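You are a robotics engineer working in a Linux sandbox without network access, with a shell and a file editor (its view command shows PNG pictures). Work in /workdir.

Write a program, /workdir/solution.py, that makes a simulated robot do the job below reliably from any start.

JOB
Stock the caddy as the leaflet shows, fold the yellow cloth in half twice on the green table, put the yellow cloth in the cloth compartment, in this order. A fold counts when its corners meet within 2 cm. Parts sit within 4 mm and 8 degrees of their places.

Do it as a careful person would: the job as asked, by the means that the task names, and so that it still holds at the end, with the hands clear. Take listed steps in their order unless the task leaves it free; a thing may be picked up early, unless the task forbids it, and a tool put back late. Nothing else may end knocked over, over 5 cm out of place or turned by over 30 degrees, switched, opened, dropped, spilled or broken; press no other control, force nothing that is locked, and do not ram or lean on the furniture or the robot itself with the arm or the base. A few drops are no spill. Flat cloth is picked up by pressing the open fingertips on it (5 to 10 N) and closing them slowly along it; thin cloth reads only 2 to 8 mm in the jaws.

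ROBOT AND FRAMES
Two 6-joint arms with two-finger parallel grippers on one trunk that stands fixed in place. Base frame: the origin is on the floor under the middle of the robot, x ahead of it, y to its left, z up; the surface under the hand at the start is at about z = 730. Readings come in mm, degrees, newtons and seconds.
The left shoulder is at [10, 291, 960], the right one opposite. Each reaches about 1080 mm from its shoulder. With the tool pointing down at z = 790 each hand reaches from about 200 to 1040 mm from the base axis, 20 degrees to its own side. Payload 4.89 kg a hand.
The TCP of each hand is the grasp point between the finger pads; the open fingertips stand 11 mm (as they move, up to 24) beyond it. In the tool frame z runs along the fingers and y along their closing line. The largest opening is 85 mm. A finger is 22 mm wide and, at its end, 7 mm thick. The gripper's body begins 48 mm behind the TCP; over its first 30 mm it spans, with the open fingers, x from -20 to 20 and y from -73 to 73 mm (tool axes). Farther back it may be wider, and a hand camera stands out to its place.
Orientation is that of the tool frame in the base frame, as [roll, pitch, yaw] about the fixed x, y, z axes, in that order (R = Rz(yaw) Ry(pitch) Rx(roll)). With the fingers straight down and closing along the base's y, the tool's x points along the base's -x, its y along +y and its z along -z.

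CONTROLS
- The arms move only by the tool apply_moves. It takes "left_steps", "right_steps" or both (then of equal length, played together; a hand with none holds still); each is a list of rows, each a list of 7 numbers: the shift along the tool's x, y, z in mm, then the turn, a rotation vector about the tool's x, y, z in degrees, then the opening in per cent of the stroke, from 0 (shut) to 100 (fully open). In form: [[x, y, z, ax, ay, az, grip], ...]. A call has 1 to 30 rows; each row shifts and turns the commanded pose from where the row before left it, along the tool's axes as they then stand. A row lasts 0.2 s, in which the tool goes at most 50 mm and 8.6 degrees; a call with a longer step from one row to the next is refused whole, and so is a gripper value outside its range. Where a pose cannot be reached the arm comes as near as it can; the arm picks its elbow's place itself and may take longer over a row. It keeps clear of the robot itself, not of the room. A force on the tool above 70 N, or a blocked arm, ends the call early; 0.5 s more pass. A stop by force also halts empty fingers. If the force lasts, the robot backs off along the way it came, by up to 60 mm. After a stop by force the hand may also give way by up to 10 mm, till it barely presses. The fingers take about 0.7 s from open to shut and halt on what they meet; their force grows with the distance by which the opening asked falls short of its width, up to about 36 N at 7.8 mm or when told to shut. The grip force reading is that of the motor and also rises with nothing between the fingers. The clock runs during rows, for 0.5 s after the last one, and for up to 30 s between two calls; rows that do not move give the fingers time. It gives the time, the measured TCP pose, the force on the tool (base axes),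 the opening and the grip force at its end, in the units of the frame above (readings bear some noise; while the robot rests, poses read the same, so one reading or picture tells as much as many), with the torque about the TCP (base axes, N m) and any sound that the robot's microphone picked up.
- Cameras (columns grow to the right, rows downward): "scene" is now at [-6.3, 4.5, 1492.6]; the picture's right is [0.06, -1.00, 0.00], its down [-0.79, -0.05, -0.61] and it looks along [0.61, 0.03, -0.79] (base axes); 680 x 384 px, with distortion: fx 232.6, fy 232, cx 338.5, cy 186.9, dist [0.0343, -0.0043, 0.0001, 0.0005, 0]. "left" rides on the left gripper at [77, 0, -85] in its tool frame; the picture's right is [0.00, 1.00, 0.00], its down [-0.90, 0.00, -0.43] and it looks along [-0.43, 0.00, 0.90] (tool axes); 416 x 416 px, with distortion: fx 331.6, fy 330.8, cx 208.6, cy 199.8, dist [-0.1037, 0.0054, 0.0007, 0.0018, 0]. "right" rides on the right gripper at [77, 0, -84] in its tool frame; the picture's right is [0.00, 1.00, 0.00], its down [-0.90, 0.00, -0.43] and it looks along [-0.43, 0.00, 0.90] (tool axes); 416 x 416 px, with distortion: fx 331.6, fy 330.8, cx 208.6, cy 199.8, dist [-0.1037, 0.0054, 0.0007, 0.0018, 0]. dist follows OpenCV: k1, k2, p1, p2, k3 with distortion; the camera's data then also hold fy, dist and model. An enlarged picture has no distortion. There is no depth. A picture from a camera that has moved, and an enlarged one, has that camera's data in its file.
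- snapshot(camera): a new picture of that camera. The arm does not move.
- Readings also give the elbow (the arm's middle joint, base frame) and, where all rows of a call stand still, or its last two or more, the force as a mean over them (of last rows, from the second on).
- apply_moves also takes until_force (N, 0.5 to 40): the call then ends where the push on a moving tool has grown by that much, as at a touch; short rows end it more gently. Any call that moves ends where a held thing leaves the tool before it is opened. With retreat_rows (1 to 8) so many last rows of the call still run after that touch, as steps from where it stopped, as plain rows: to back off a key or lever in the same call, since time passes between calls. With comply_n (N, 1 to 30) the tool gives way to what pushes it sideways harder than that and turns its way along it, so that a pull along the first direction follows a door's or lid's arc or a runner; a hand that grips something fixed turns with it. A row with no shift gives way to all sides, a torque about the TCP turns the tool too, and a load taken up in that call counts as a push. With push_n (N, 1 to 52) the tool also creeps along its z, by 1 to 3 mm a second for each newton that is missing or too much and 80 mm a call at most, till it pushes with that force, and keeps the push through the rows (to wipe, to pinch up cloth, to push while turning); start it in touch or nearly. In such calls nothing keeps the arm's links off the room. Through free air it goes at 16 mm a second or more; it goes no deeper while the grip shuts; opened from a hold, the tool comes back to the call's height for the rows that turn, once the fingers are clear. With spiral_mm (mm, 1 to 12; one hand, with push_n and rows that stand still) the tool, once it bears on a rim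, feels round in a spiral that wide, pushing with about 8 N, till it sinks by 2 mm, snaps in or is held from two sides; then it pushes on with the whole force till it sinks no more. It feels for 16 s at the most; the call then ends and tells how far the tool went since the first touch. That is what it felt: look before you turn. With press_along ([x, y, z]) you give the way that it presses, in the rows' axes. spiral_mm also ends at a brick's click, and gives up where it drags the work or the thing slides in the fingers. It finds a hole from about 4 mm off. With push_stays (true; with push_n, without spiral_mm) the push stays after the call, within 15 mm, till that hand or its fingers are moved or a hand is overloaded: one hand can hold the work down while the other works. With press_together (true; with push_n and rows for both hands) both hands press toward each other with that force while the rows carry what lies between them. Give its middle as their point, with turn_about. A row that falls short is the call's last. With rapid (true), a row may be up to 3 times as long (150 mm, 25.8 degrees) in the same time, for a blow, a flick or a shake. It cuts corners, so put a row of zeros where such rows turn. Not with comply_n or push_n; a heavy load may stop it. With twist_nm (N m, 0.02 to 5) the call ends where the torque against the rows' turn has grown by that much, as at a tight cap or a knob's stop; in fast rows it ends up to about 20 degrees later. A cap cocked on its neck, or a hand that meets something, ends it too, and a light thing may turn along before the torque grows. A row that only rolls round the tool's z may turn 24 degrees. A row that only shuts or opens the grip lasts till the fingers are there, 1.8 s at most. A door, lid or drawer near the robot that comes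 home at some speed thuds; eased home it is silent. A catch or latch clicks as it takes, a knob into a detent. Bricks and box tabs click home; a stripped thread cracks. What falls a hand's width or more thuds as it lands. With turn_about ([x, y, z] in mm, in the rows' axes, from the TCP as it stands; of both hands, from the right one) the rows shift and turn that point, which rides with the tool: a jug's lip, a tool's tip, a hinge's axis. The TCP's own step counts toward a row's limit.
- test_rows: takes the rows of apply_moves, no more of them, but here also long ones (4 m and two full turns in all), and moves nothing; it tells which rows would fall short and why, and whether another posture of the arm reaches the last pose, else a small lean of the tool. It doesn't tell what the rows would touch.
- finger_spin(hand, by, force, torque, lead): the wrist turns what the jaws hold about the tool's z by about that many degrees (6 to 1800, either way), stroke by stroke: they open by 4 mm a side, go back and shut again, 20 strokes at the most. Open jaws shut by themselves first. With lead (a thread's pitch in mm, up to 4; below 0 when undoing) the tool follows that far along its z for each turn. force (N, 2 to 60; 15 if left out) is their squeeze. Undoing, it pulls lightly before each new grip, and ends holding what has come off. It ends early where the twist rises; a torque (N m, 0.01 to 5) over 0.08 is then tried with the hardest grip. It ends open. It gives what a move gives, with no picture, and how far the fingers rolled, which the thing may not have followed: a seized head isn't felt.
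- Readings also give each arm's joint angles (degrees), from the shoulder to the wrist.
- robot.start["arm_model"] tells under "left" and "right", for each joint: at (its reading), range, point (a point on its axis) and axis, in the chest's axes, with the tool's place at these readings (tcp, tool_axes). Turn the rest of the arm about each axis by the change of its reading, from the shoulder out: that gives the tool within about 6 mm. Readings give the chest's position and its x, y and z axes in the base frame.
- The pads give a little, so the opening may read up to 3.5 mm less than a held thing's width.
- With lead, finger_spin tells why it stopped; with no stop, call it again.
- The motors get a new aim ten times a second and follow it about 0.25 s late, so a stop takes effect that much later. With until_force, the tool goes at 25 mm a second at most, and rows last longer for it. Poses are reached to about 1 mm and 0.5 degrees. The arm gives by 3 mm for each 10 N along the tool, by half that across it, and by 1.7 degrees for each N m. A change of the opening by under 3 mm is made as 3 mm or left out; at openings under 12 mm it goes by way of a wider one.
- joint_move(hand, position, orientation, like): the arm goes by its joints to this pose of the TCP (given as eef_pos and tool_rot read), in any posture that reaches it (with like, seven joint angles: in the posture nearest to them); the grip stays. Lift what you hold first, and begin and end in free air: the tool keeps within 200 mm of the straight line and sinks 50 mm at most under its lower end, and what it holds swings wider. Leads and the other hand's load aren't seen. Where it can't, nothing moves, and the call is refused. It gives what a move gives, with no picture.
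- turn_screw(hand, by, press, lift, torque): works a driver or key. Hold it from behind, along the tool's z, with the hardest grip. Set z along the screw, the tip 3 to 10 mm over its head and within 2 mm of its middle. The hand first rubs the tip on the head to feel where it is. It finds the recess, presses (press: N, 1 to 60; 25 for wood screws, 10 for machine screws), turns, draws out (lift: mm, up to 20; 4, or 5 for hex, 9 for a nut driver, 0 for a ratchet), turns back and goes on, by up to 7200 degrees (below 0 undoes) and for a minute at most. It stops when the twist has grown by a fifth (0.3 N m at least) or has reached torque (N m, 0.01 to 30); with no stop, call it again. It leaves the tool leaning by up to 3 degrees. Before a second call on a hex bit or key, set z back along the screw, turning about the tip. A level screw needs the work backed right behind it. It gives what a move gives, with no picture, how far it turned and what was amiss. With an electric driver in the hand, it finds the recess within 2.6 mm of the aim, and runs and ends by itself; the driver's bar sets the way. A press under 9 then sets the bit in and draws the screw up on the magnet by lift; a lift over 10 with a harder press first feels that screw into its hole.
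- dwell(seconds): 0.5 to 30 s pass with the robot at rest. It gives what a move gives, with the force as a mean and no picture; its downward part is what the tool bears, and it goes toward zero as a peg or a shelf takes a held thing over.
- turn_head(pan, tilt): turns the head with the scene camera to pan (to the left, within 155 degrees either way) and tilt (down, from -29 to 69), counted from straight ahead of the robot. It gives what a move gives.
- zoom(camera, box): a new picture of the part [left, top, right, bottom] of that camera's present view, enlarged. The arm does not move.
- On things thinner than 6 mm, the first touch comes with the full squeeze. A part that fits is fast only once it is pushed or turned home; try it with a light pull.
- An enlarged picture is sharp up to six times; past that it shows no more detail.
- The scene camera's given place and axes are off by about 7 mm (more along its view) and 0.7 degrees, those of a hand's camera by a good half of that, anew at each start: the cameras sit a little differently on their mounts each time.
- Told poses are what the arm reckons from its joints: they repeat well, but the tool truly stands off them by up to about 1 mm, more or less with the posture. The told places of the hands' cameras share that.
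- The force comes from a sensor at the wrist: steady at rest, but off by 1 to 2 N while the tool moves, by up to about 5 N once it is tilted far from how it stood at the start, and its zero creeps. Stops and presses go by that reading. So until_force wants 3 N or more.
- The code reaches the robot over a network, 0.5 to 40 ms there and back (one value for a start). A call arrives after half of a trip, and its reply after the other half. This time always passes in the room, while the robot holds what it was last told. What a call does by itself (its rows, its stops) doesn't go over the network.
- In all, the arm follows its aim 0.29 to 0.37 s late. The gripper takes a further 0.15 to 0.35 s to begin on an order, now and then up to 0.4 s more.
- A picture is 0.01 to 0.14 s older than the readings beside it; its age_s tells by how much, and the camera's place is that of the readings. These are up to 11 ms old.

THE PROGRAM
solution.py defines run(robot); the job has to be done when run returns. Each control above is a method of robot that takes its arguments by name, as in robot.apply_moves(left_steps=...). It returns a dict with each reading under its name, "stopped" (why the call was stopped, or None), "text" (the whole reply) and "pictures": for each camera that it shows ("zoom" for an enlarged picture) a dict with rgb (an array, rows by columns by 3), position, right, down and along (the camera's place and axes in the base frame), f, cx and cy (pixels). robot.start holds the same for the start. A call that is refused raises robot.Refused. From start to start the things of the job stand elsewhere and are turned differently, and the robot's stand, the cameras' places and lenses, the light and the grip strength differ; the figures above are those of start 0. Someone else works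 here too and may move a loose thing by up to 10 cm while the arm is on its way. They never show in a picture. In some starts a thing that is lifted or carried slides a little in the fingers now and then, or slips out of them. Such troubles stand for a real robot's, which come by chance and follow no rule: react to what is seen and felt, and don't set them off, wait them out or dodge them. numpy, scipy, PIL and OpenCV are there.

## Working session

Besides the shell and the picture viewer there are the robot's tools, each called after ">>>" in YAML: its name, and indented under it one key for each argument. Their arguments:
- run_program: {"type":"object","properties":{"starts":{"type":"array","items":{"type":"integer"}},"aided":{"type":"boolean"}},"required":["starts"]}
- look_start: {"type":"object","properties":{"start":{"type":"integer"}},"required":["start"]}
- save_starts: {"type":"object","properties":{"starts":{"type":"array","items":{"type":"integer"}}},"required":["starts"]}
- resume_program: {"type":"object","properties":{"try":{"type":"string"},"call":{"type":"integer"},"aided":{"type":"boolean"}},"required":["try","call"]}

Start 0 reads:
time: 0.0
left_eef_pos: [554.1, 83.4, 993.2]
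left_tool_rot: [-180.0, 0.0, -180.0]
left_ft_force: [0.0, 0.0, 0.0]
left_ft_torque: [0.0, 0.0, 0.0]
left_width: 85.3
left_grasp_force: 0.1
left_joint angles: [21.3, 15.6, 0.0, 94.4, 110.0, 90.0, 21.3]
left_elbow: [163.9, 372.0, 1368.8]
right_eef_pos: [590.1, -370.3, 971.8]
right_tool_rot: [-180.0, 0.0, 179.9]
right_ft_force: [0.0, 0.0, 0.0]
right_ft_torque: [0.0, 0.0, 0.0]
right_width: 85.3
right_grasp_force: 0.2
right_joint angles: [-9.2, 8.2, 0.0, 107.0, 115.2, 90.0, -9.2]
right_elbow: [121.1, -422.9, 1381.0]
chest position: [-0.0, -0.0, 960.0]
chest axes: [[1.0, 0.0, 0.0], [0.0, 1.0, 0.0], [0.0, 0.0, 1.0]]
head pan, tilt: [3.3, 52.3]
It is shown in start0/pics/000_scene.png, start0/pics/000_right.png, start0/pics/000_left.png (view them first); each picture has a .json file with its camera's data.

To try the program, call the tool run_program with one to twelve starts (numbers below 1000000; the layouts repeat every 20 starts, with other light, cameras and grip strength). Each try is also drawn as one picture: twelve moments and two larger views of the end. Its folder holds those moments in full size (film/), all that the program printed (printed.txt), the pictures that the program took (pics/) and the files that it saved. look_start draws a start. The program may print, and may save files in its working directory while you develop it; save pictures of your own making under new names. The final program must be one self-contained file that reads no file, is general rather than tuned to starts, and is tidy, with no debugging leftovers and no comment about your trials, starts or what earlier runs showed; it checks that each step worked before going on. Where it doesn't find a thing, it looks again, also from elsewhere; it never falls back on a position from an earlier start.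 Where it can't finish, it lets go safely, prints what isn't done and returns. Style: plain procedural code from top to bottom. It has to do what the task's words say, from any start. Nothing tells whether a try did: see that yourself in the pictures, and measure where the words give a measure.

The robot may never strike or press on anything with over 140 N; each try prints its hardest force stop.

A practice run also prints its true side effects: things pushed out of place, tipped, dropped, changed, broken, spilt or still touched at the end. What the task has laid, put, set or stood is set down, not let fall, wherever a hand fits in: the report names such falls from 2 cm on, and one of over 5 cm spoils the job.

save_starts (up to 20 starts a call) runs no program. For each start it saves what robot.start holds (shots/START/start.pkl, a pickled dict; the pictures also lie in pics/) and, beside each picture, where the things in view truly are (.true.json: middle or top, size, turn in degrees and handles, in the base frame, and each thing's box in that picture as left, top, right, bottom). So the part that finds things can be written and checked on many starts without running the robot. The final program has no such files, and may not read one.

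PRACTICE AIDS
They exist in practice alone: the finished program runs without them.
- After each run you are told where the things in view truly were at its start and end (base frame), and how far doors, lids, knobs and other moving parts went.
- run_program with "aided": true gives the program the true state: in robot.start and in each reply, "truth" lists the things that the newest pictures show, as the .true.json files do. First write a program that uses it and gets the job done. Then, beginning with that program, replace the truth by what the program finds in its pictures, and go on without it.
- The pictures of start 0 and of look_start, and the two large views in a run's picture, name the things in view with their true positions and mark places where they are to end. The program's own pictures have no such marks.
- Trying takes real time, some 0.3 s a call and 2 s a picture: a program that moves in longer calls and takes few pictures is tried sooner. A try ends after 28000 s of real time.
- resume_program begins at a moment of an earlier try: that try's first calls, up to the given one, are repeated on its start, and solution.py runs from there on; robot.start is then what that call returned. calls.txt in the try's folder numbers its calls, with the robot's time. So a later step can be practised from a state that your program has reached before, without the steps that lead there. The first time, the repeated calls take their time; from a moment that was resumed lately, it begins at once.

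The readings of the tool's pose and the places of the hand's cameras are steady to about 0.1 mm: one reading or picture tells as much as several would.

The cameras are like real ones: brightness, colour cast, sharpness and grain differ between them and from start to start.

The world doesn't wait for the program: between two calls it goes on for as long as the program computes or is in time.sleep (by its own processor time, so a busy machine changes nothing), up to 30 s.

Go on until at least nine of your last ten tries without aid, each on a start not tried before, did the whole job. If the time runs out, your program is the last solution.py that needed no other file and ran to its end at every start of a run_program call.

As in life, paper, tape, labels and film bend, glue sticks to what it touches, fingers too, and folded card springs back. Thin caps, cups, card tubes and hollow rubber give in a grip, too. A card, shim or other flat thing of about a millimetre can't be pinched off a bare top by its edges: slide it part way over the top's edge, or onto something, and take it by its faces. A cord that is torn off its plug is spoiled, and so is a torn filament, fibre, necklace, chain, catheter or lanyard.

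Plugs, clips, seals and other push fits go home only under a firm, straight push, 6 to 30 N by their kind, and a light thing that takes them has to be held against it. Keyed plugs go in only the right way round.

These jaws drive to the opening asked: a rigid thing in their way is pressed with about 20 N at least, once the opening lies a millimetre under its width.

```bash
cd /workdir; ls -laR . | head -50; cat start0/pics/*.json; nproc; free -g; python3 -c "import cv2, scipy, numpy; print(cv2.__version__, scipy.__version__, numpy.__version__)"
```

```text
.:
total 16
drwxr-xr-x  4 agent agent 4096 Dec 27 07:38 .
drwxr-xr-x 22 root  root  4096 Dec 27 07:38 ..
drwxr-xr-x  2 agent agent 4096 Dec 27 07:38 pics
drwxr-xr-x  3 agent agent 4096 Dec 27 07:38 start0

./pics:
total 8
drwxr-xr-x 2 agent agent 4096 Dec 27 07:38 .
drwxr-xr-x 4 agent agent 4096 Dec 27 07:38 ..

./start0:
total 12
drwxr-xr-x 3 agent agent 4096 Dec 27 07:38 .
drwxr-xr-x 4 agent agent 4096 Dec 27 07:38 ..
drwxr-xr-x 2 agent agent 4096 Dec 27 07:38 pics

./start0/pics:
total 888
drwxr-xr-x 2 agent agent   4096 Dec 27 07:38 .
drwxr-xr-x 3 agent agent   4096 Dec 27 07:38 ..
-rw-r--r-- 1 agent agent    267 Jan  1  1970 000_left.json
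-rw-r--r-- 1 agent agent 214376 Jan  1  1970 000_left.png
-rw-r--r-- 1 agent agent    272 Jan  1  1970 000_right.json
-rw-r--r-- 1 agent agent 240606 Jan  1  1970 000_right.png
-rw-r--r-- 1 agent agent    270 Jan  1  1970 000_scene.json
-rw-r--r-- 1 agent agent 429840 Jan  1  1970 000_scene.png
{"position": [477.6, 83.0, 1077.6], "right": [-0.0004, 1.0, 0.0007], "down": [0.9029, 0.0, 0.4299], "along": [0.4299, 0.0008, -0.9029], "f": 331.6, "cx": 208.6, "cy": 199.8, "fy": 330.8, "dist": [-0.1037, 0.0054, 0.0007, 0.0018, 0], "model": "radial", "age_s": 0.095}{"position": [513.6, -370.1, 1056.5], "right": [0.0003, 1.0, 0.0011], "down": [0.9027, -0.0008, 0.4302], "along": [0.4302, 0.0008, -0.9027], "f": 331.6, "cx": 208.6, "cy": 199.8, "fy": 330.8, "dist": [-0.1037, 0.0054, 0.0007, 0.0018, 0], "model": "radial", "age_s": 0.096}{"position": [-6.3, 4.5, 1492.6], "right": [0.0571, -0.9984, 0.0], "down": [-0.7897, -0.0452, -0.6118], "along": [0.6108, 0.0349, -0.791], "f": 232.6, "cx": 338.5, "cy": 186.9, "fy": 232.0, "dist": [0.0343, -0.0043, 0.0001, 0.0005, 0], "model": "radial", "age_s": 0.095}2
               total        used        free      shared  buff/cache   available
Mem:               3           0           3           0           0           3
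Swap:              0           0           0
4.12.0 1.16.1 2.3.5
```

View /workdir/start0/pics/000_scene.png

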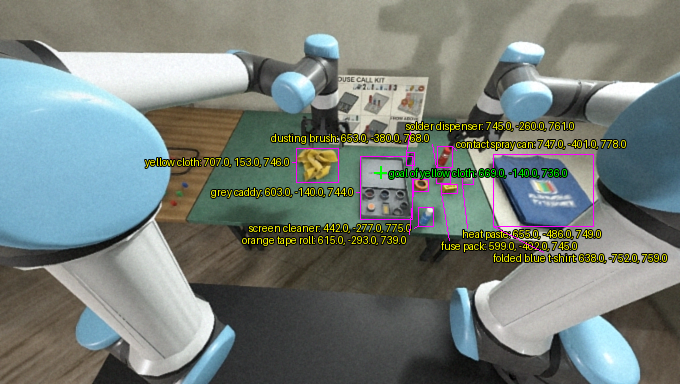

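View /workdir/start0/pics/000_right.png

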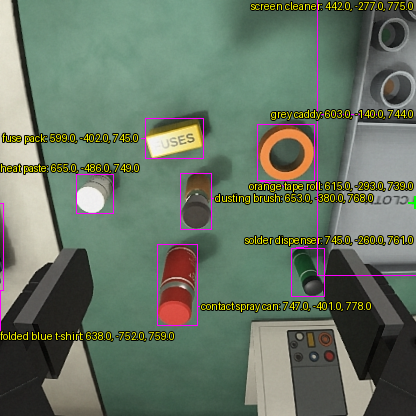

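View /workdir/start0/pics/000_left.png

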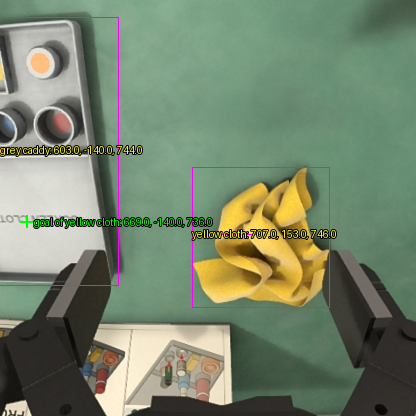

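>>> save_starts:
  starts: [0,1,2,3,4,5,6,7,8,9,10,11,12,13,14,15,16,17,18,19]

```text
shots/0: start.pkl, pics/000_scene.true.json, pics/000_right.true.json, pics/000_left.true.json
shots/1: start.pkl, pics/000_scene.true.json, pics/000_right.true.json, pics/000_left.true.json
shots/2: start.pkl, pics/000_scene.true.json, pics/000_right.true.json, pics/000_left.true.json
shots/3: start.pkl, pics/000_scene.true.json, pics/000_right.true.json, pics/000_left.true.json
shots/4: start.pkl, pics/000_scene.true.json, pics/000_right.true.json, pics/000_left.true.json
shots/5: start.pkl, pics/000_scene.true.json, pics/000_right.true.json, pics/000_left.true.json
shots/6: start.pkl, pics/000_scene.true.json, pics/000_right.true.json, pics/000_left.true.json
shots/7: start.pkl, pics/000_scene.true.json, pics/000_right.true.json, pics/000_left.true.json
shots/8: start.pkl, pics/000_scene.true.json, pics/000_right.true.json, pics/000_left.true.json
shots/9: start.pkl, pics/000_scene.true.json, pics/000_right.true.json, pics/000_left.true.json
shots/10: start.pkl, pics/000_scene.true.json, pics/000_right.true.json, pics/000_left.true.json
shots/11: start.pkl, pics/000_scene.true.json, pics/000_right.true.json, pics/000_left.true.json
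shots/12: start.pkl, pics/000_scene.true.json, pics/000_right.true.json, pics/000_left.true.json
shots/13: start.pkl, pics/000_scene.true.json, pics/000_right.true.json, pics/000_left.true.json
shots/14: start.pkl, pics/000_scene.true.json, pics/000_right.true.json, pics/000_left.true.json
shots/15: start.pkl, pics/000_scene.true.json, pics/000_right.true.json, pics/000_left.true.json
shots/16: start.pkl, pics/000_scene.true.json, pics/000_right.true.json, pics/000_left.true.json
shots/17: start.pkl, pics/000_scene.true.json, pics/000_right.true.json, pics/000_left.true.json
shots/18: start.pkl, pics/000_scene.true.json, pics/000_right.true.json, pics/000_left.true.json
shots/19: start.pkl, pics/000_scene.true.json, pics/000_right.true.json, pics/000_left.true.json
```

```bash
cd /workdir; ls shots/0 shots/0/pics; cat shots/0/pics/000_scene.true.json; python3 -c "
import pickle,pprint
d=pickle.load(open('shots/0/start.pkl','rb'))
for k,v in d.items():
    if k=='pictures':
        for c,p in v.items(): print(c,{a:(b if a!='rgb' else b.shape) for a,b in p.items()})
    else: print(k,repr(v))
"
python3 -c "
import cv2,numpy as np
for part in range(2):
    ims=[cv2.resize(cv2.imread(f'shots/{i}/pics/000_scene.png')[50:290,140:620],None,fx=1.3,fy=1.3,interpolation=cv2.INTER_CUBIC) for i in range(part*10,part*10+10)]
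    for i,m in enumerate(ims): cv2.putText(m,str(i+part*10),(5,25),0,1,(0,0,255),2)
    ims+= [ims[0]*0]*2
    cv2.imwrite(f'pics/all{part}.png',np.vstack([np.hstack(ims[r*3:r*3+3]) for r in range(4)]))
"
```

```text
shots/0:
pics
start.pkl

shots/0/pics:
000_left.json
000_left.png
000_left.true.json
000_right.json
000_right.png
000_right.true.json
000_scene.json
000_scene.png
000_scene.true.json
{"time_s": 0.0, "things": [{"name": "contact spray can", "centre": [747.0, -401.0, 778.0], "size": [35.0, 35.0, 96.0], "yaw": 171.0, "tilt": 0, "foot_top_z": [730.0, 826.0], "box": [437, 146, 452, 167]}, {"name": "screen cleaner", "centre": [442.0, -277.0, 775.0], "size": [30.0, 30.0, 90.0], "yaw": 162.0, "tilt": 0, "foot_top_z": [730.0, 820.0], "box": [418, 207, 433, 226]}, {"name": "dusting brush", "centre": [653.0, -380.0, 768.0], "size": [27.0, 27.0, 76.0], "yaw": -91.0, "tilt": 0, "foot_top_z": [730.0, 806.0], "box": [436, 167, 450, 183]}, {"name": "solder dispenser", "centre": [745.0, -260.0, 761.0], "size": [21.0, 21.0, 62.0], "yaw": 87.0, "tilt": 0, "foot_top_z": [730.0, 792.0], "box": [406, 152, 414, 165]}, {"name": "heat paste", "centre": [655.0, -486.0, 749.0], "size": [28.0, 28.0, 38.0], "yaw": -60.0, "tilt": 0, "foot_top_z": [730.0, 768.0], "box": [462, 173, 473, 184]}, {"name": "orange tape roll", "centre": [615.0, -293.0, 739.0], "size": [52.0, 52.0, 19.0], "yaw": 176.0, "tilt": 0, "foot_top_z": [730.0, 749.0], "box": [413, 179, 428, 191]}, {"name": "fuse pack", "centre": [599.0, -402.0, 745.0], "size": [22.0, 50.0, 30.0], "yaw": 14.0, "tilt": 0, "foot_top_z": [730.0, 760.0], "box": [441, 184, 457, 193]}, {"name": "yellow cloth", "centre": [707.0, 153.0, 746.0], "corners": [[789.0, 88.0, 748.0], [753.0, 238.0, 736.0], [601.0, 190.0, 735.0], [738.0, 56.0, 731.0]],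 "top_z": 786.0, "own_corners": [[601.0, 190.0, 735.0], [647.0, 145.0, 733.0], [738.0, 56.0, 731.0], [735.0, 212.0, 755.0]], "lies_open": 0.32, "box": [296, 148, 338, 182]}, {"name": "green table", "top": [748.0, 28.0, 730.0], "size": [1125.0, 680.0], "yaw": -90.0}, {"name": "cloth compartment", "top": [669.0, -140.0, 736.0], "size": [178.0, 170.0], "yaw": -90.0}, {"name": "grey caddy", "centre": [603.0, -140.0, 744.0], "size": [186.0, 310.0, 28.0], "yaw": -90.0, "tilt": 0, "foot_top_z": [730.0, 758.0], "box": [360, 156, 412, 219]}, {"name": "folded blue t-shirt", "centre": [638.0, -752.0, 759.0], "size": [286.0, 372.0, 20.0], "yaw": -89.0, "tilt": 0, "foot_top_z": [746.0, 771.0], "box": [493, 154, 593, 226]}]}stopped None
text 'time: 0.0\nleft_eef_pos: [554.1, 83.4, 993.2]\nleft_tool_rot: [-180.0, 0.0, -180.0]\nleft_ft_force: [0.0, 0.0, 0.0]\nleft_ft_torque: [0.0, 0.0, 0.0]\nleft_width: 85.3\nleft_grasp_force: 0.1\nleft_joint angles: [21.3, 15.6, 0.0, 94.4, 110.0, 90.0, 21.3]\nleft_elbow: [163.9, 372.0, 1368.8]\nright_eef_pos: [590.1, -370.3, 971.8]\nright_tool_rot: [-180.0, 0.0, 179.9]\nright_ft_force: [0.0, 0.0, 0.0]\nright_ft_torque: [0.0, 0.0, 0.0]\nright_width: 85.3\nright_grasp_force: 0.2\nright_joint angles: [-9.2, 8.2, 0.0, 107.0, 115.2, 90.0, -9.2]\nright_elbow: [121.1, -422.9, 1381.0]\nchest position: [-0.0, -0.0, 960.0]\nchest axes: [[1.0, 0.0, 0.0], [0.0, 1.0, 0.0], [0.0, 0.0, 1.0]]\nhead pan, tilt: [3.3, 52.3]'
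time 0.0
left_eef_pos [554.1, 83.4, 993.2]
left_tool_rot [-180.0, 0.0, -180.0]
left_ft_force [0.0, 0.0, 0.0]
left_ft_torque [0.0, 0.0, 0.0]
left_width 85.3
left_grasp_force 0.1
left_joint angles [21.3, 15.6, 0.0, 94.4, 110.0, 90.0, 21.3]
left_elbow [163.9, 372.0, 1368.8]
right_eef_pos [590.1, -370.3, 971.8]
right_tool_rot [-180.0, 0.0, 179.9]
right_ft_force [0.0, 0.0, 0.0]
right_ft_torque [0.0, 0.0, 0.0]
right_width 85.3
right_grasp_force 0.2
right_joint angles [-9.2, 8.2, 0.0, 107.0, 115.2, 90.0, -9.2]
right_elbow [121.1, -422.9, 1381.0]
chest position [-0.0, -0.0, 960.0]
chest axes [[1.0, 0.0, 0.0], [0.0, 1.0, 0.0], [0.0, 0.0, 1.0]]
head pan, tilt [3.3, 52.3]
scene {'position': array([  -6.3,    4.5, 1492.6]), 'right': array([ 0.0571, -0.9984,  0.    ]), 'down': array([-0.7897, -0.0452, -0.6118]), 'along': array([ 0.6108,  0.0349, -0.791 ]), 'f': 232.6, 'cx': 338.5, 'cy': 186.9, 'fy': 232.0, 'dist': array([ 0.0343, -0.0043,  0.0001,  0.0005,  0.    ]), 'model': 'radial', 'age_s': 0.095, 'rgb': (384, 680, 3)}
right {'position': array([ 513.6, -370.1, 1056.5]), 'right': array([3.0e-04, 1.0e+00, 1.1e-03]), 'down': array([ 9.027e-01, -8.000e-04,  4.302e-01]), 'along': array([ 4.302e-01,  8.000e-04, -9.027e-01]), 'f': 331.6, 'cx': 208.6, 'cy': 199.8, 'fy': 330.8, 'dist': array([-0.1037,  0.0054,  0.0007,  0.0018,  0.    ]), 'model': 'radial', 'age_s': 0.096, 'rgb': (416, 416, 3)}
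left {'position': array([ 477.6,   83. , 1077.6]), 'right': array([-4.e-04,  1.e+00,  7.e-04]), 'down': array([0.9029, 0.    , 0.4299]), 'along': array([ 4.299e-01,  8.000e-04, -9.029e-01]), 'f': 331.6, 'cx': 208.6, 'cy': 199.8, 'fy': 330.8, 'dist': array([-0.1037,  0.0054,  0.0007,  0.0018,  0.    ]), 'model': 'radial', 'age_s': 0.095, 'rgb': (416, 416, 3)}
arm_model {'left': {'at': [21.3, 15.62, 0.0, 94.39, 109.99, 89.98, 21.29], 'range': [[-170.0, 170.0], [-95.0, 112.0], [0.0, 0.0], [2.0, 164.0], [-66.0, 273.0], [-170.0, 170.0], [-175.0, 175.0]], 'point': [[60.0, 420.0, 0.0], [9.9, 291.4, 0.0], [9.9, 291.4, 0.0], [164.1, 371.9, 409.3], [507.3, 238.1, 275.2], [461.2, 119.8, 275.2], [554.3, 83.4, 175.1]], 'axis': [[0.0, 0.0, -1.0], [0.3632, 0.9317, 0.0], [0.0, 0.0, 0.0], [0.3632, 0.9317, 0.0], [-0.3632, -0.9317, 0.0], [0.9317, -0.3632, -0.0004], [0.0004, 0.0001, 1.0]], 'slides': [False, False, False, False, False, False, False], 'tcp': [554.2, 83.4, 33.1], 'tool_axes': [[-1.0, 0.0001, 0.0004], [0.0001, 1.0, -0.0001], [-0.0004, -0.0001, -1.0]]}, 'right': {'at': [-9.23, 8.17, 0.0, 107.02, 115.18, 89.98, -9.17], 'range': [[-170.0, 170.0], [-95.0, 112.0], [0.0, 0.0], [2.0, 164.0], [-66.0, 273.0], [-170.0, 170.0], [-175.0, 175.0]], 'point': [[60.0, -420.0, 0.0], [82.1, -283.8, 0.0], [82.1, -283.8, 0.0], [120.7, -422.8, 420.7], [470.9, -479.6, 253.9], [491.2, -354.3, 253.9], [589.9, -370.3, 153.9]], 'axis': [[0.0, 0.0, 1.0], [0.1603, 0.9871, 0.0], [0.0, 0.0, 0.0], [0.1603, 0.9871, 0.0], [-0.1603, -0.9871, 0.0], [-0.9871, 0.1603, -0.0001], [0.0001, 0.0004, -1.0]], 'slides': [False, False, False, False, False, False, False], 'tcp': [590.0, -370.2, 11.9], 'tool_axes': [[-1.0, 0.001, -0.0001], [0.001, 1.0, 0.0004], [0.0001, 0.0004, -1.0]]}}
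```

View /workdir/pics/all0.png

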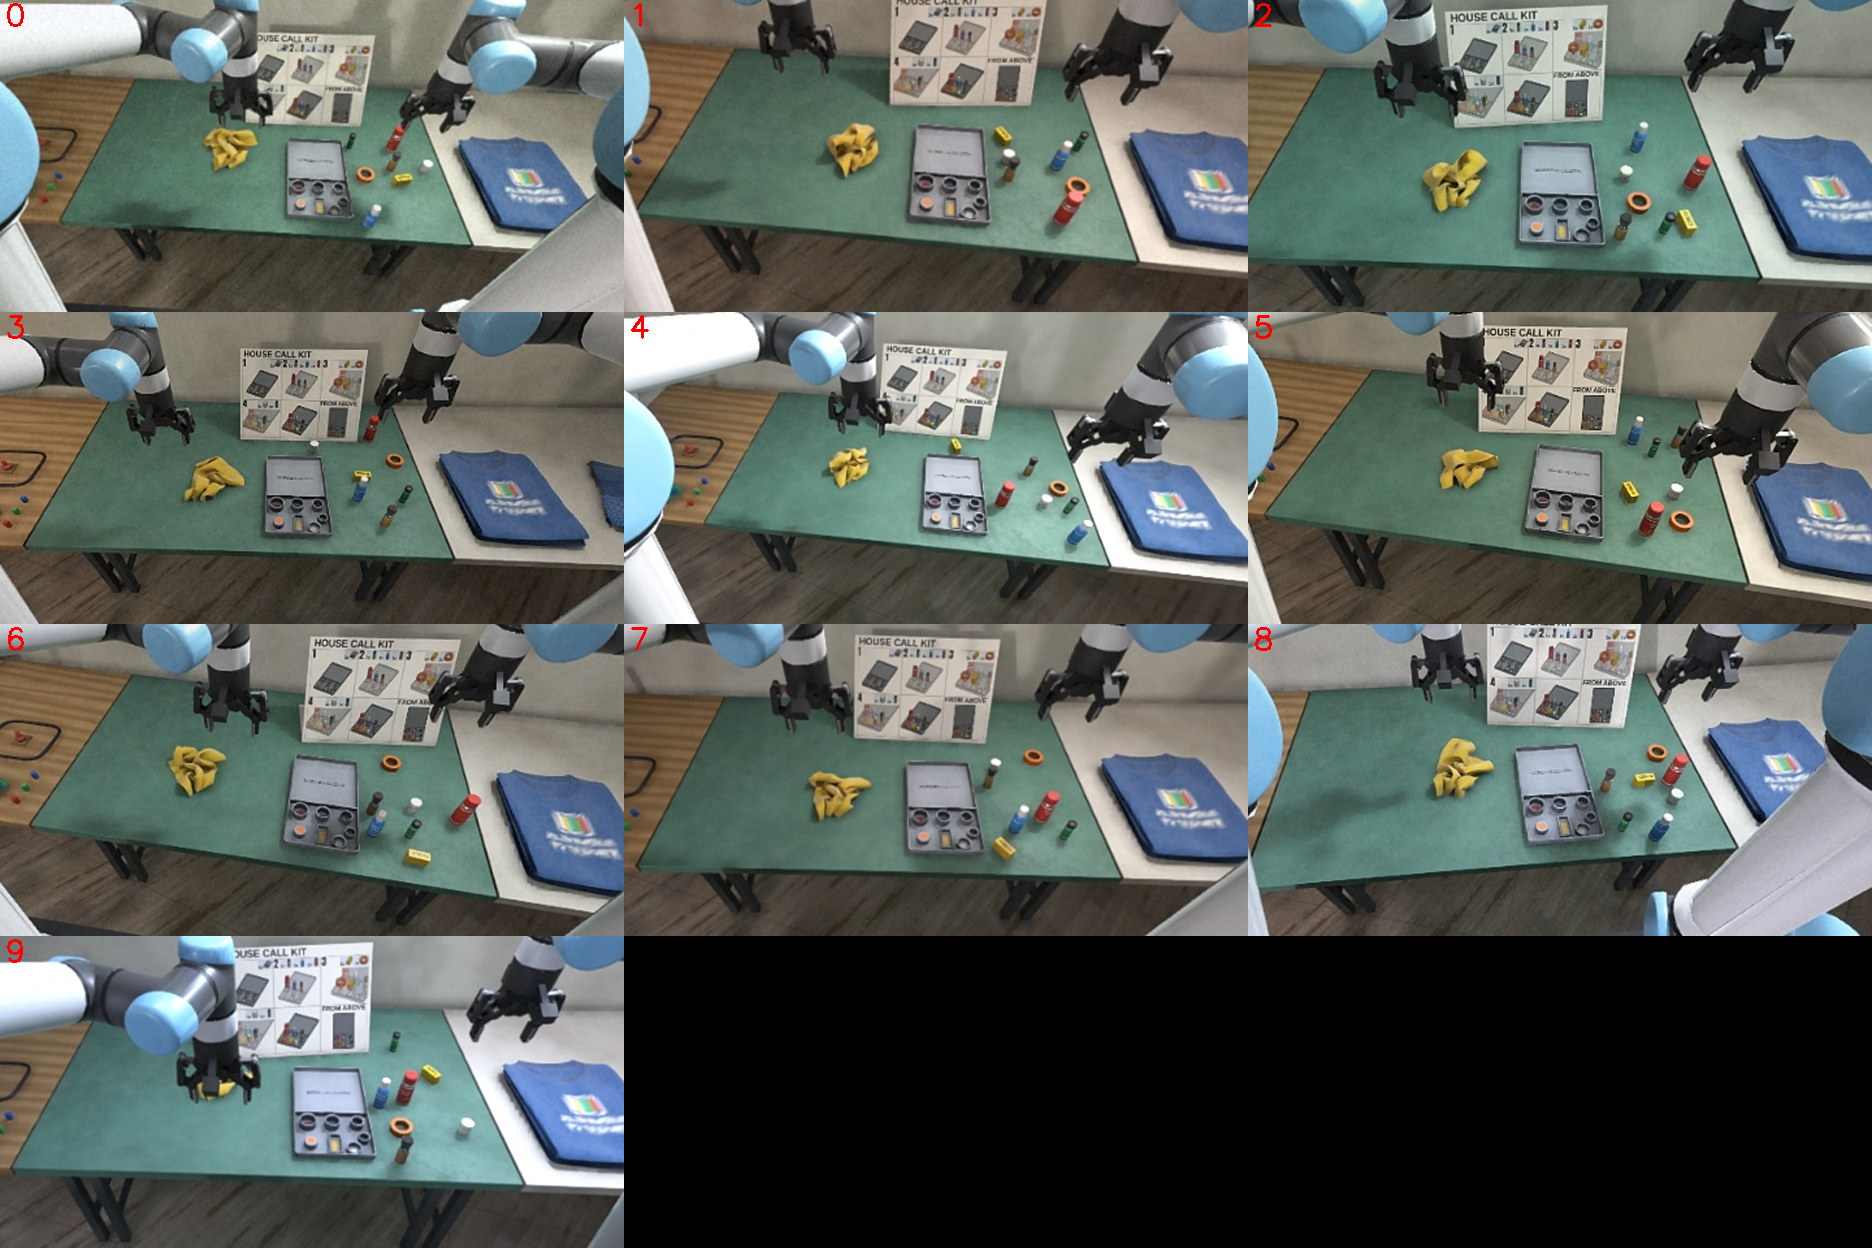

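View /workdir/pics/all1.png

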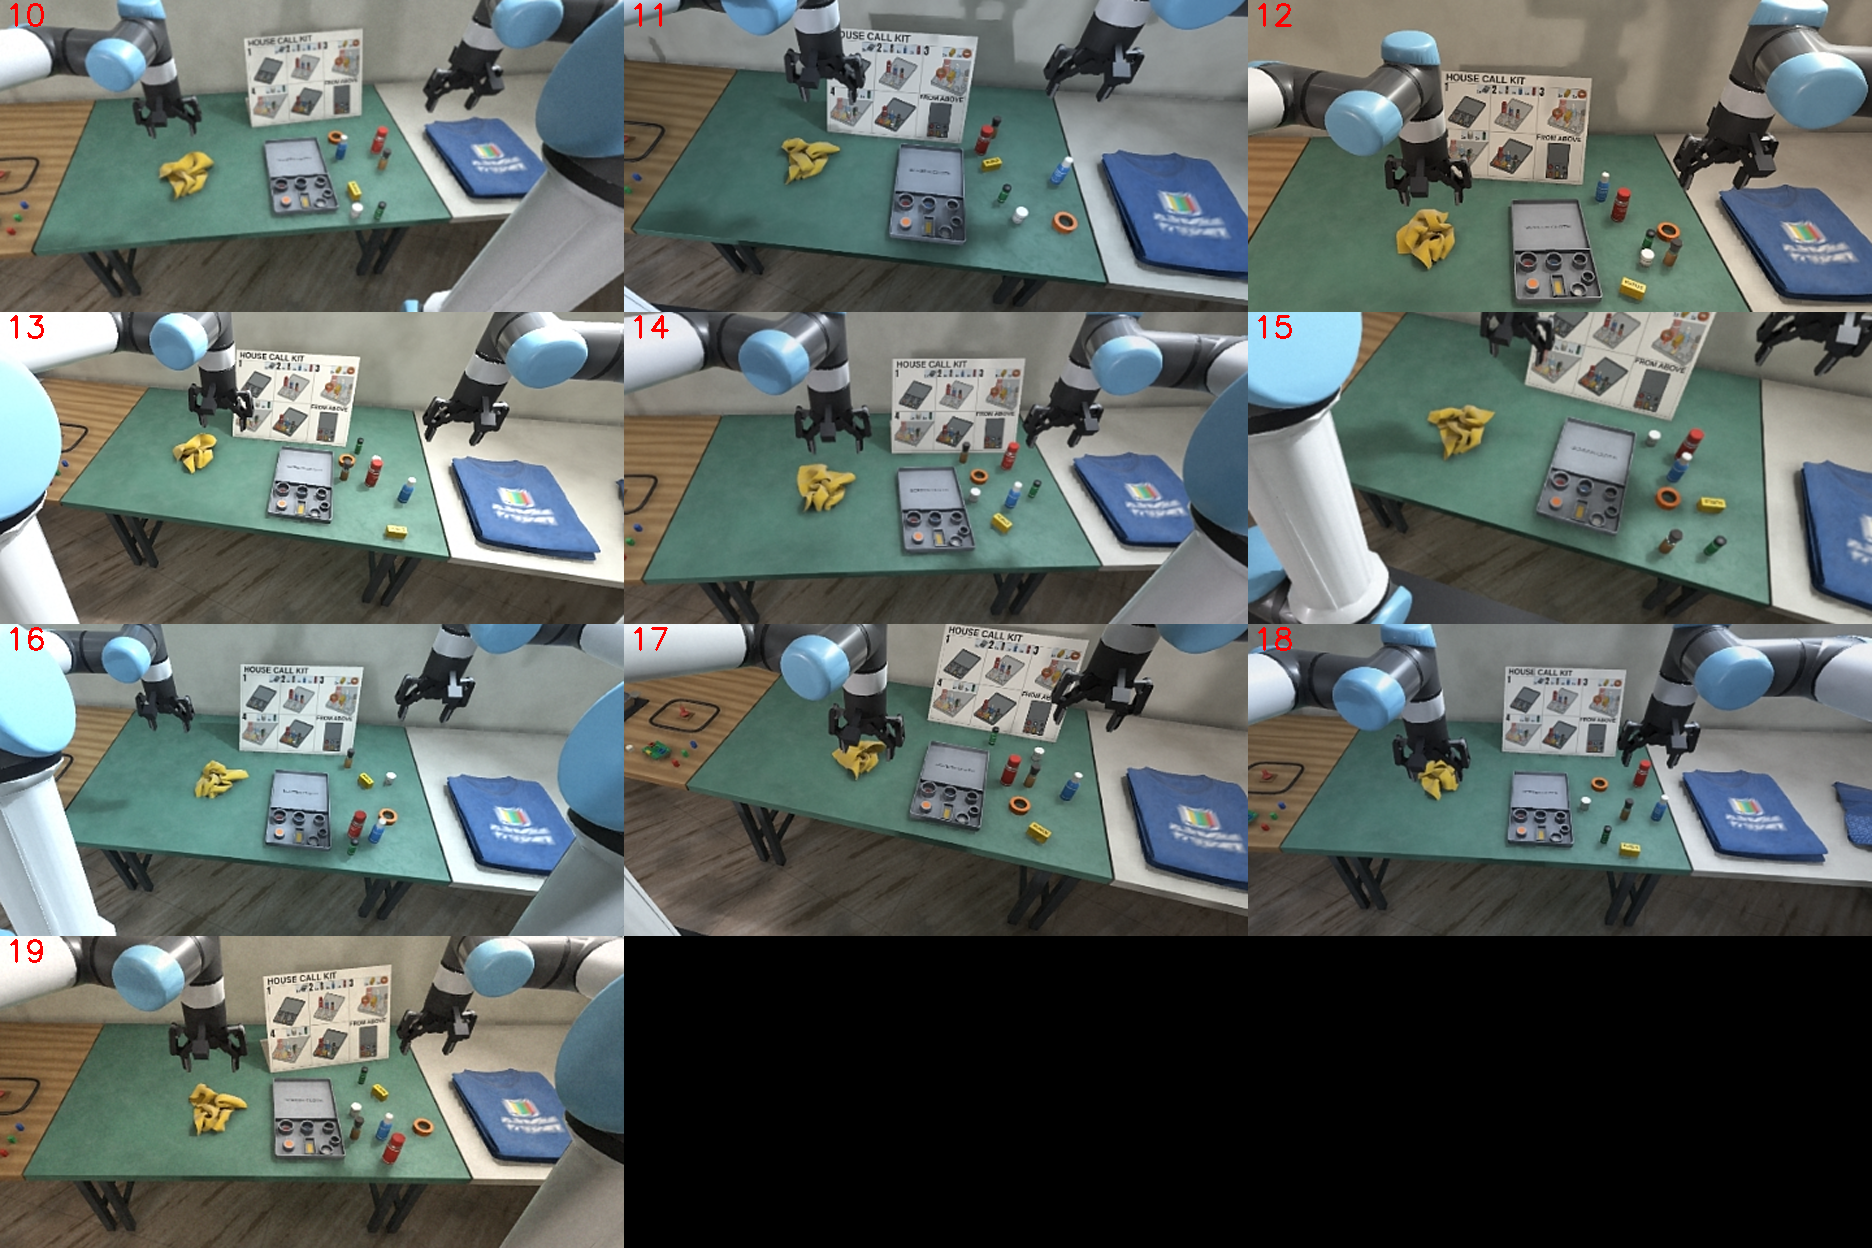

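```bash
cd /workdir; python3 -c "
import json,pickle
for i in range(20):
    T={}
    for c in ['scene','left','right']:
        for t in json.load(open(f'shots/{i}/pics/000_{c}.true.json'))['things']: T[t['name']]=t
    d=pickle.load(open(f'shots/{i}/start.pkl','rb'))
    g=T['green table'];c=T['grey caddy'];y=T['yellow cloth']
    print(i,'tab',g['top'],g['size'],g['yaw'],'cad',c['centre'],c['yaw'],'cloth',y['centre'],y['lies_open'],'L',d['left_eef_pos'],'R',d['right_eef_pos'],d['head pan, tilt'],round(d['pictures']['scene']['f']),round(d['pictures']['left']['f']))
    print('    ',[(n[:4],int(t['centre'][0]),int(t['centre'][1])) for n,t in T.items() if 'size' in t and 'centre' in t and n not in('grey caddy',)])
    if i in (0,1,5): print('    ',[(n,t['size']) for n,t in T.items() if 'size' in t])
"
cat > solution.py <<'E'
import numpy as np, pickle
from PIL import Image
def run(robot):
    s=robot.start
    print(s.get('truth'))
    # raise both hands and swing them out
    r=robot.apply_moves(left_steps=[[20,40,0,0,0,0,100]]*6,right_steps=[[20,-20,0,0,0,0,100]]*6)
    print(r['text']); print(r.keys(), r['pictures'].keys())
    r=robot.zoom(camera='scene',box=[320,65,440,145])
    print({k:(v if k!='rgb' else v.shape) for k,v in r['pictures']['zoom'].items()})
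    r=robot.zoom(camera='scene',box=[340,145,440,225])
    r=robot.zoom(camera='scene',box=[270,130,370,200])
    r=robot.joint_move(hand='right',position=[620,-120,950],orientation=[180,0,180])
    print(r['text'])
    r=robot.snapshot(camera='right')
    r=robot.joint_move(hand='right',position=[560,-140,870],orientation=[180,0,180])
    r=robot.snapshot(camera='right')
    r=robot.zoom(camera='right',box=[60,60,356,356])
    print({k:(v if k!='rgb' else v.shape) for k,v in r['pictures']['zoom'].items()})
    r=robot.joint_move(hand='right',position=[720,-100,950],orientation=[180,30,180])
    print(r['text'])
    r=robot.snapshot(camera='right')
    r=robot.joint_move(hand='right',position=[720,-100,950],orientation=[180,-30,180])
    print(r['text'])
    r=robot.snapshot(camera='right')
    r=robot.zoom(camera='right',box=[0,0,416,416])
E
```

```text
0 tab [748.0, 28.0, 730.0] [1125.0, 680.0] -90.0 cad [603.0, -140.0, 744.0] -90.0 cloth [707.0, 153.0, 746.0] 0.32 L [554.1, 83.4, 993.2] R [590.1, -370.3, 971.8] [3.3, 52.3] 233 332
     [('cont', 747, -401), ('scre', 442, -277), ('dust', 653, -380), ('sold', 745, -260), ('heat', 655, -486), ('oran', 615, -293), ('fuse', 599, -402), ('fold', 638, -752)]
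     [('contact spray can', [35.0, 35.0, 96.0]), ('screen cleaner', [30.0, 30.0, 90.0]), ('dusting brush', [27.0, 27.0, 76.0]), ('solder dispenser', [21.0, 21.0, 62.0]), ('heat paste', [28.0, 28.0, 38.0]), ('orange tape roll', [52.0, 52.0, 19.0]), ('fuse pack', [22.0, 50.0, 30.0]), ('green table', [1125.0, 680.0]), ('cloth compartment', [178.0, 170.0]), ('grey caddy', [186.0, 310.0, 28.0]), ('folded blue t-shirt', [286.0, 372.0, 20.0])]
1 tab [798.0, 77.0, 730.0] [1125.0, 680.0] -90.0 cad [653.0, -90.0, 744.0] -90.0 cloth [697.0, 168.0, 752.0] 0.2 L [656.4, 251.7, 1021.6] R [577.9, -304.5, 1061.6] [6.5, 50.7] 296 332
     [('cont', 537, -349), ('scre', 703, -366), ('dust', 649, -239), ('sold', 774, -432), ('heat', 706, -239), ('oran', 632, -403), ('fuse', 786, -234)]
     [('contact spray can', [35.0, 35.0, 96.0]), ('screen cleaner', [30.0, 30.0, 90.0]), ('dusting brush', [27.0, 27.0, 76.0]), ('solder dispenser', [21.0, 21.0, 62.0]), ('heat paste', [28.0, 28.0, 38.0]), ('orange tape roll', [52.0, 52.0, 19.0]), ('fuse pack', [22.0, 50.0, 30.0]), ('green table', [1125.0, 680.0]), ('cloth compartment', [178.0, 170.0]), ('grey caddy', [186.0, 310.0, 28.0])]
2 tab [748.0, 77.0, 730.0] [1125.0, 680.0] -90.0 cad [603.0, -90.0, 744.0] -90.0 cloth [614.0, 165.0, 753.0] 0.2 L [532.7, 174.8, 1038.6] R [584.9, -336.8, 1069.8] [3.3, 50.3] 304 332
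     [('cont', 638, -415), ('scre', 759, -301), ('dust', 483, -220), ('sold', 503, -321), ('heat', 651, -254), ('oran', 572, -276), ('fuse', 518, -370)]
3 tab [798.0, 77.0, 730.0] [1125.0, 680.0] -90.0 cad [653.0, -90.0, 744.0] -90.0 cloth [696.0, 179.0, 746.0] 0.29 L [602.2, 247.5, 981.4] R [587.0, -288.2, 1074.2] [1.5, 49.2] 248 332
     [('cont', 926, -363), ('scre', 646, -278), ('dust', 552, -340), ('sold', 641, -413), ('heat', 857, -160), ('oran', 805, -426), ('fuse', 724, -302)]
4 tab [798.0, 28.0, 730.0] [1125.0, 680.0] -90.0 cad [653.0, -140.0, 744.0] -90.0 cloth [724.0, 212.0, 750.0] 0.22 L [579.6, 129.7, 1021.9] R [502.4, -369.0, 1057.6] [6.6, 50.1] 238 332
     [('cont', 622, -284), ('scre', 518, -470), ('dust', 764, -387), ('sold', 619, -477), ('heat', 634, -412), ('oran', 701, -469), ('fuse', 860, -151)]
5 tab [848.0, 127.0, 730.0] [1125.0, 680.0] -90.0 cad [703.0, -40.0, 744.0] -90.0 cloth [738.0, 242.0, 749.0] 0.22 L [627.6, 192.1, 1037.8] R [496.8, -260.2, 1042.3] [9.2, 48.2] 294 332
     [('cont', 603, -238), ('scre', 935, -224), ('dust', 939, -348), ('sold', 886, -276), ('heat', 729, -316), ('oran', 640, -322), ('fuse', 712, -202)]
     [('contact spray can', [35.0, 35.0, 96.0]), ('screen cleaner', [30.0, 30.0, 90.0]), ('dusting brush', [27.0, 27.0, 76.0]), ('solder dispenser', [21.0, 21.0, 62.0]), ('heat paste', [28.0, 28.0, 38.0]), ('orange tape roll', [52.0, 52.0, 19.0]), ('fuse pack', [22.0, 50.0, 30.0]), ('green table', [1125.0, 680.0]), ('cloth compartment', [178.0, 170.0]), ('grey caddy', [186.0, 310.0, 28.0])]
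6 tab [748.0, 77.0, 730.0] [1125.0, 680.0] -90.0 cad [603.0, -90.0, 744.0] -90.0 cloth [654.0, 283.0, 749.0] 0.27 L [542.7, 141.0, 1010.4] R [625.1, -313.9, 1033.6] [9.0, 52.3] 265 332
     [('cont', 602, -442), ('scre', 524, -222), ('dust', 591, -220), ('sold', 532, -313), ('heat', 618, -330), ('oran', 777, -283), ('fuse', 461, -322), ('leaf', 956, -208)]
7 tab [748.0, 27.0, 730.0] [1125.0, 680.0] -90.0 cad [603.0, -140.0, 744.0] -90.0 cloth [634.0, 149.0, 748.0] 0.24 L [540.1, 150.7, 1046.4] R [582.1, -346.0, 1052.6] [2.2, 50.8] 274 332
     [('cont', 567, -401), ('scre', 529, -324), ('dust', 681, -279), ('sold', 510, -444), ('heat', 743, -307), ('oran', 792, -434), ('fuse', 460, -281)]
8 tab [698.0, -22.0, 730.0] [1125.0, 680.0] -90.0 cad [553.0, -190.0, 744.0] -90.0 cloth [640.0, 64.0, 748.0] 0.31 L [644.3, 56.1, 989.5] R [578.1, -440.9, 1004.8] [-5.7, 54.5] 272 332
     [('cont', 561, -504), ('scre', 396, -411), ('dust', 550, -325), ('sold', 424, -336), ('heat', 495, -490), ('oran', 657, -502), ('fuse', 560, -431), ('leaf', 898, -245), ('fold', 588, -802)]
9 tab [898.0, 28.0, 730.0] [1125.0, 680.0] -90.0 cad [753.0, -140.0, 744.0] -90.0 cloth [863.0, 164.0, 748.0] 0.25 L [550.5, 102.7, 971.0] R [682.9, -423.6, 1024.4] [3.0, 46.4] 320 332
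     [('cont', 797, -332), ('scre', 781, -270), ('dust', 603, -290), ('sold', 1018, -346), ('heat', 694, -457), ('oran', 696, -308), ('fuse', 890, -423), ('fold', 788, -752)]
10 tab [848.0, -23.0, 730.0] [1125.0, 680.0] -90.0 cad [703.0, -190.0, 744.0] -90.0 cloth [721.0, 160.0, 748.0] 0.22 L [628.5, 147.7, 993.6] R [599.5, -502.7, 1043.9] [-5.3, 47.5] 253 332
     [('cont', 786, -472), ('scre', 770, -344), ('dust', 710, -466), ('sold', 518, -387), ('heat', 531, -327), ('oran', 857, -352), ('fuse', 607, -343), ('fold', 734, -812)]
11 tab [698.0, 127.0, 730.0] [1125.0, 680.0] -90.0 cad [553.0, -40.0, 744.0] -90.0 cloth [625.0, 322.0, 746.0] 0.24 L [527.0, 190.8, 1053.3] R [581.6, -291.4, 1060.0] [7.0, 51.8] 259 332
     [('cont', 720, -187), ('scre', 635, -388), ('dust', 791, -225), ('sold', 547, -234), ('heat', 492, -269), ('oran', 490, -379), ('fuse', 658, -212), ('leaf', 843, 78)]
12 tab [798.0, 27.0, 730.0] [1125.0, 680.0] -90.0 cad [653.0, -140.0, 744.0] -90.0 cloth [686.0, 162.0, 749.0] 0.24 L [549.9, 110.4, 997.7] R [525.7, -377.1, 1052.5] [-2.1, 40.0] 312 332
     [('cont', 753, -329), ('scre', 829, -299), ('dust', 605, -415), ('sold', 648, -373), ('heat', 603, -357), ('oran', 692, -441), ('fuse', 524, -304)]
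13 tab [898.0, 177.0, 730.0] [1125.0, 680.0] -90.0 cad [753.0, 10.0, 744.0] -90.0 cloth [821.0, 394.0, 751.0] 0.2 L [619.5, 216.7, 1034.3] R [662.2, -303.3, 1026.5] [10.0, 46.6] 247 332
     [('cont', 788, -204), ('scre', 734, -298), ('dust', 797, -120), ('sold', 937, -167), ('heat', 873, -221), ('oran', 875, -129), ('fuse', 593, -260), ('fold', 784, -612)]
14 tab [798.0, -22.0, 730.0] [1125.0, 680.0] -90.0 cad [653.0, -190.0, 744.0] -90.0 cloth [734.0, 133.0, 745.0] 0.34 L [557.6, 58.7, 1045.4] R [595.7, -417.5, 1017.2] [-1.7, 47.7] 264 332
     [('cont', 820, -458), ('scre', 657, -422), ('dust', 855, -322), ('sold', 691, -499), ('heat', 681, -319), ('oran', 768, -355), ('fuse', 579, -372)]
15 tab [698.0, 177.0, 730.0] [1125.0, 680.0] -90.0 cad [553.0, 10.0, 744.0] -90.0 cloth [588.0, 366.0, 746.0] 0.27 L [603.6, 217.8, 994.2] R [637.7, -260.1, 1061.2] [17.9, 57.1] 287 332
     [('cont', 673, -204), ('scre', 604, -189), ('dust', 405, -188), ('sold', 427, -277), ('heat', 698, -124), ('oran', 532, -180), ('fuse', 540, -272), ('leaf', 898, 39)]
16 tab [798.0, 127.0, 730.0] [1125.0, 680.0] -90.0 cad [653.0, -40.0, 744.0] -90.0 cloth [742.0, 244.0, 747.0] 0.24 L [688.3, 341.4, 985.6] R [680.3, -296.5, 1071.6] [6.8, 48.8] 241 332
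     [('cont', 569, -203), ('scre', 559, -261), ('dust', 873, -204), ('sold', 504, -191), ('heat', 803, -336), ('oran', 643, -309), ('fuse', 788, -257)]
17 tab [898.0, 177.0, 730.0] [1125.0, 680.0] -90.0 cad [753.0, 10.0, 744.0] -90.0 cloth [784.0, 297.0, 750.0] 0.21 L [526.4, 191.1, 1006.3] R [648.1, -205.4, 1070.4] [15.4, 48.9] 277 332
     [('cont', 803, -142), ('scre', 788, -304), ('dust', 809, -204), ('sold', 971, -89), ('heat', 929, -225), ('oran', 712, -179), ('fuse', 627, -226)]
18 tab [898.0, 127.0, 730.0] [1125.0, 680.0] -90.0 cad [753.0, -40.0, 744.0] -90.0 cloth [878.0, 298.0, 747.0] 0.28 L [524.4, 197.8, 1045.0] R [591.5, -248.6, 1054.4] [4.2, 45.2] 260 332
     [('cont', 883, -371), ('scre', 734, -395), ('dust', 727, -298), ('sold', 629, -224), ('heat', 761, -181), ('oran', 865, -239), ('fuse', 591, -286)]
19 tab [848.0, 27.0, 730.0] [1125.0, 680.0] -90.0 cad [703.0, -140.0, 744.0] -90.0 cloth [725.0, 131.0, 748.0] 0.26 L [552.7, 93.7, 1049.1] R [646.2, -374.9, 1023.1] [0.3, 47.1] 272 332
     [('cont', 553, -350), ('scre', 631, -348), ('dust', 630, -273), ('sold', 859, -335), ('heat', 716, -287), ('oran', 660, -470), ('fuse', 796, -377)]
```

>>> run_program:
  starts: [0]
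  aided: true

```text
start 0: the program ran to its end; ended at 9 s after 14 calls; force stops 0; side effects: none; picture: runs/002_start0/film.png
truly, at the start (base frame, mm): contact spray can middle [747.0, -401.0, 778.0], turned 171.0 degrees; screen cleaner middle [442.0, -277.0, 775.0], turned 162.0 degrees; dusting brush middle [653.0, -380.0, 768.0], turned -91.0 degrees; solder dispenser middle [745.0, -260.0, 761.0], turned 87.0 degrees; heat paste middle [655.0, -486.0, 749.0], turned -60.0 degrees; orange tape roll middle [615.0, -293.0, 739.0], turned 176.0 degrees; fuse pack middle [599.0, -402.0, 745.0], turned 14.0 degrees; yellow cloth middle [707.0, 153.0, 746.0], its own corners [[601.0, 190.0, 735.0], [647.0, 145.0, 733.0], [738.0, 56.0, 731.0], [735.0, 212.0, 755.0]], 32% lying open; green table top [748.0, 28.0, 730.0], turned -90.0 degrees; cloth compartment top [669.0, -140.0, 736.0], turned -90.0 degrees; grey caddy middle [603.0, -140.0, 744.0], turned -90.0 degrees; folded blue t-shirt middle [638.0, -752.0, 759.0], turned -89.0 degrees
truly, at the end (base frame, mm): screen cleaner middle [442.0, -277.0, 775.0], turned 162.0 degrees; solder dispenser middle [745.0, -260.0, 761.0], turned 87.0 degrees; orange tape roll middle [615.0, -293.0, 739.0], turned 176.0 degrees; yellow cloth middle [707.0, 153.0, 746.0], its own corners [[601.0, 190.0, 735.0], [647.0, 145.0, 733.0], [738.0, 56.0, 731.0], [735.0, 212.0, 755.0]], 32% lying open; green table top [748.0, 28.0, 730.0], turned -90.0 degrees; cloth compartment top [669.0, -140.0, 736.0], turned -90.0 degrees; grey caddy middle [603.0, -140.0, 744.0], turned -90.0 degrees; leaflet middle [944.0, -100.0, 863.0], turned -90.0 degrees; red drive module middle [458.0, 670.0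, 741.0], turned -90.0 degrees; green drive module middle [503.0, 670.0, 741.0], turned -90.0 degrees; blue drive module middle [548.0, 670.0, 741.0], turned -90.0 degrees
118]), 'along': array([ 0.6109,  0.0349, -0.791 ]), 'f': 1127.1, 'cx': 140.8, 'cy': 586.9, 'age_s': 0.093, 'rgb': (385, 680, 3)}
time: 3.8
left_eef_pos: [433.9, 323.5, 993.2]
left_tool_rot: [180.0, 0.0, 180.0]
left_ft_force: [0.3, 0.0, 0.0]
left_ft_torque: [0.0, 0.04, 0.0]
left_width: 85.3
left_grasp_force: 0.1
left_joint angles: [-5.8, -14.3, 0.0, 124.7, 110.4, 90.0, -5.8]
left_elbow: [-44.1, 402.9, 1372.1]
right_eef_pos: [619.7, -119.4, 949.7]
right_tool_rot: [-179.8, 0.0, -180.0]
right_ft_force: [0.1, -0.7, -0.3]
right_ft_torque: [0.08, 0.01, 0.0]
right_width: 85.3
right_grasp_force: 0.1
right_joint angles: [16.1, 22.6, 0.0, 91.5, 114.0, 90.2, 16.1]
right_elbow: [215.1, -368.2, 1352.1]
chest position: [-0.0, 0.1, 960.0]
chest axes: [[1.0, 0.0003, 0.0], [-0.0003, 1.0, 0.0], [0.0, 0.0, 1.0]]
head pan, tilt: [3.3, 52.3]
{'position': array([ 483.5, -139.2,  955.1]), 'right': array([6.0e-04, 1.0e+00, 1.7e-03]), 'down': array([ 0.9022, -0.0013,  0.4314]), 'along': array([ 0.4314,  0.0013, -0.9022]), 'f': 443.3, 'cx': 209.6, 'cy': 196.1, 'age_s': 0.116, 'rgb': (416, 416, 3)}
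time: 6.5
left_eef_pos: [433.8, 323.7, 993.2]
left_tool_rot: [180.0, 0.0, 180.0]
left_ft_force: [0.4, 0.2, 0.5]
left_ft_torque: [-0.03, 0.05, 0.0]
left_width: 85.3
left_grasp_force: 0.1
left_joint angles: [-5.9, -14.3, 0.0, 124.7, 110.4, 90.0, -5.9]
left_elbow: [-44.0, 402.0, 1371.9]
right_eef_pos: [719.3, -99.9, 949.9]
right_tool_rot: [-179.9, 29.7, -179.9]
right_ft_force: [0.2, 0.3, 0.7]
right_ft_torque: [-0.06, 0.07, -0.01]
right_width: 85.3
right_grasp_force: 0.1
right_joint angles: [18.3, 28.3, 0.0, 96.1, 152.8, 99.0, 16.0]
right_elbow: [248.9, -349.9, 1334.0]
chest position: [-0.0, -0.0, 960.0]
chest axes: [[1.0, 0.0001, 0.0], [-0.0001, 1.0, 0.0], [0.0, 0.0, 1.0]]
head pan, tilt: [3.3, 52.3]
time: 9.3
left_eef_pos: [433.8, 323.5, 993.2]
left_tool_rot: [180.0, 0.0, 180.0]
left_ft_force: [0.1, 0.0, 0.3]
left_ft_torque: [0.0, 0.01, 0.0]
left_width: 85.3
left_grasp_force: 0.1
left_joint angles: [-5.8, -14.3, 0.0, 124.7, 110.4, 90.0, -5.9]
left_elbow: [-44.0, 402.0, 1371.9]
right_eef_pos: [720.3, -99.7, 950.2]
right_tool_rot: [-179.9, -29.8, -179.8]
right_ft_force: [1.4, -0.1, -0.1]
right_ft_torque: [0.0, 0.18, -0.08]
right_width: 85.3
right_grasp_force: 0.1
right_joint angles: [13.2, 56.4, 0.0, 31.5, 58.8, 83.6, 11.3]
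right_elbow: [403.0, -331.9, 1195.1]
chest position: [-0.0, -0.0, 960.0]
chest axes: [[1.0, 0.0, 0.0001], [0.0, 1.0, 0.0], [-0.0001, 0.0, 1.0]]
head pan, tilt: [3.3, 52.3]
```

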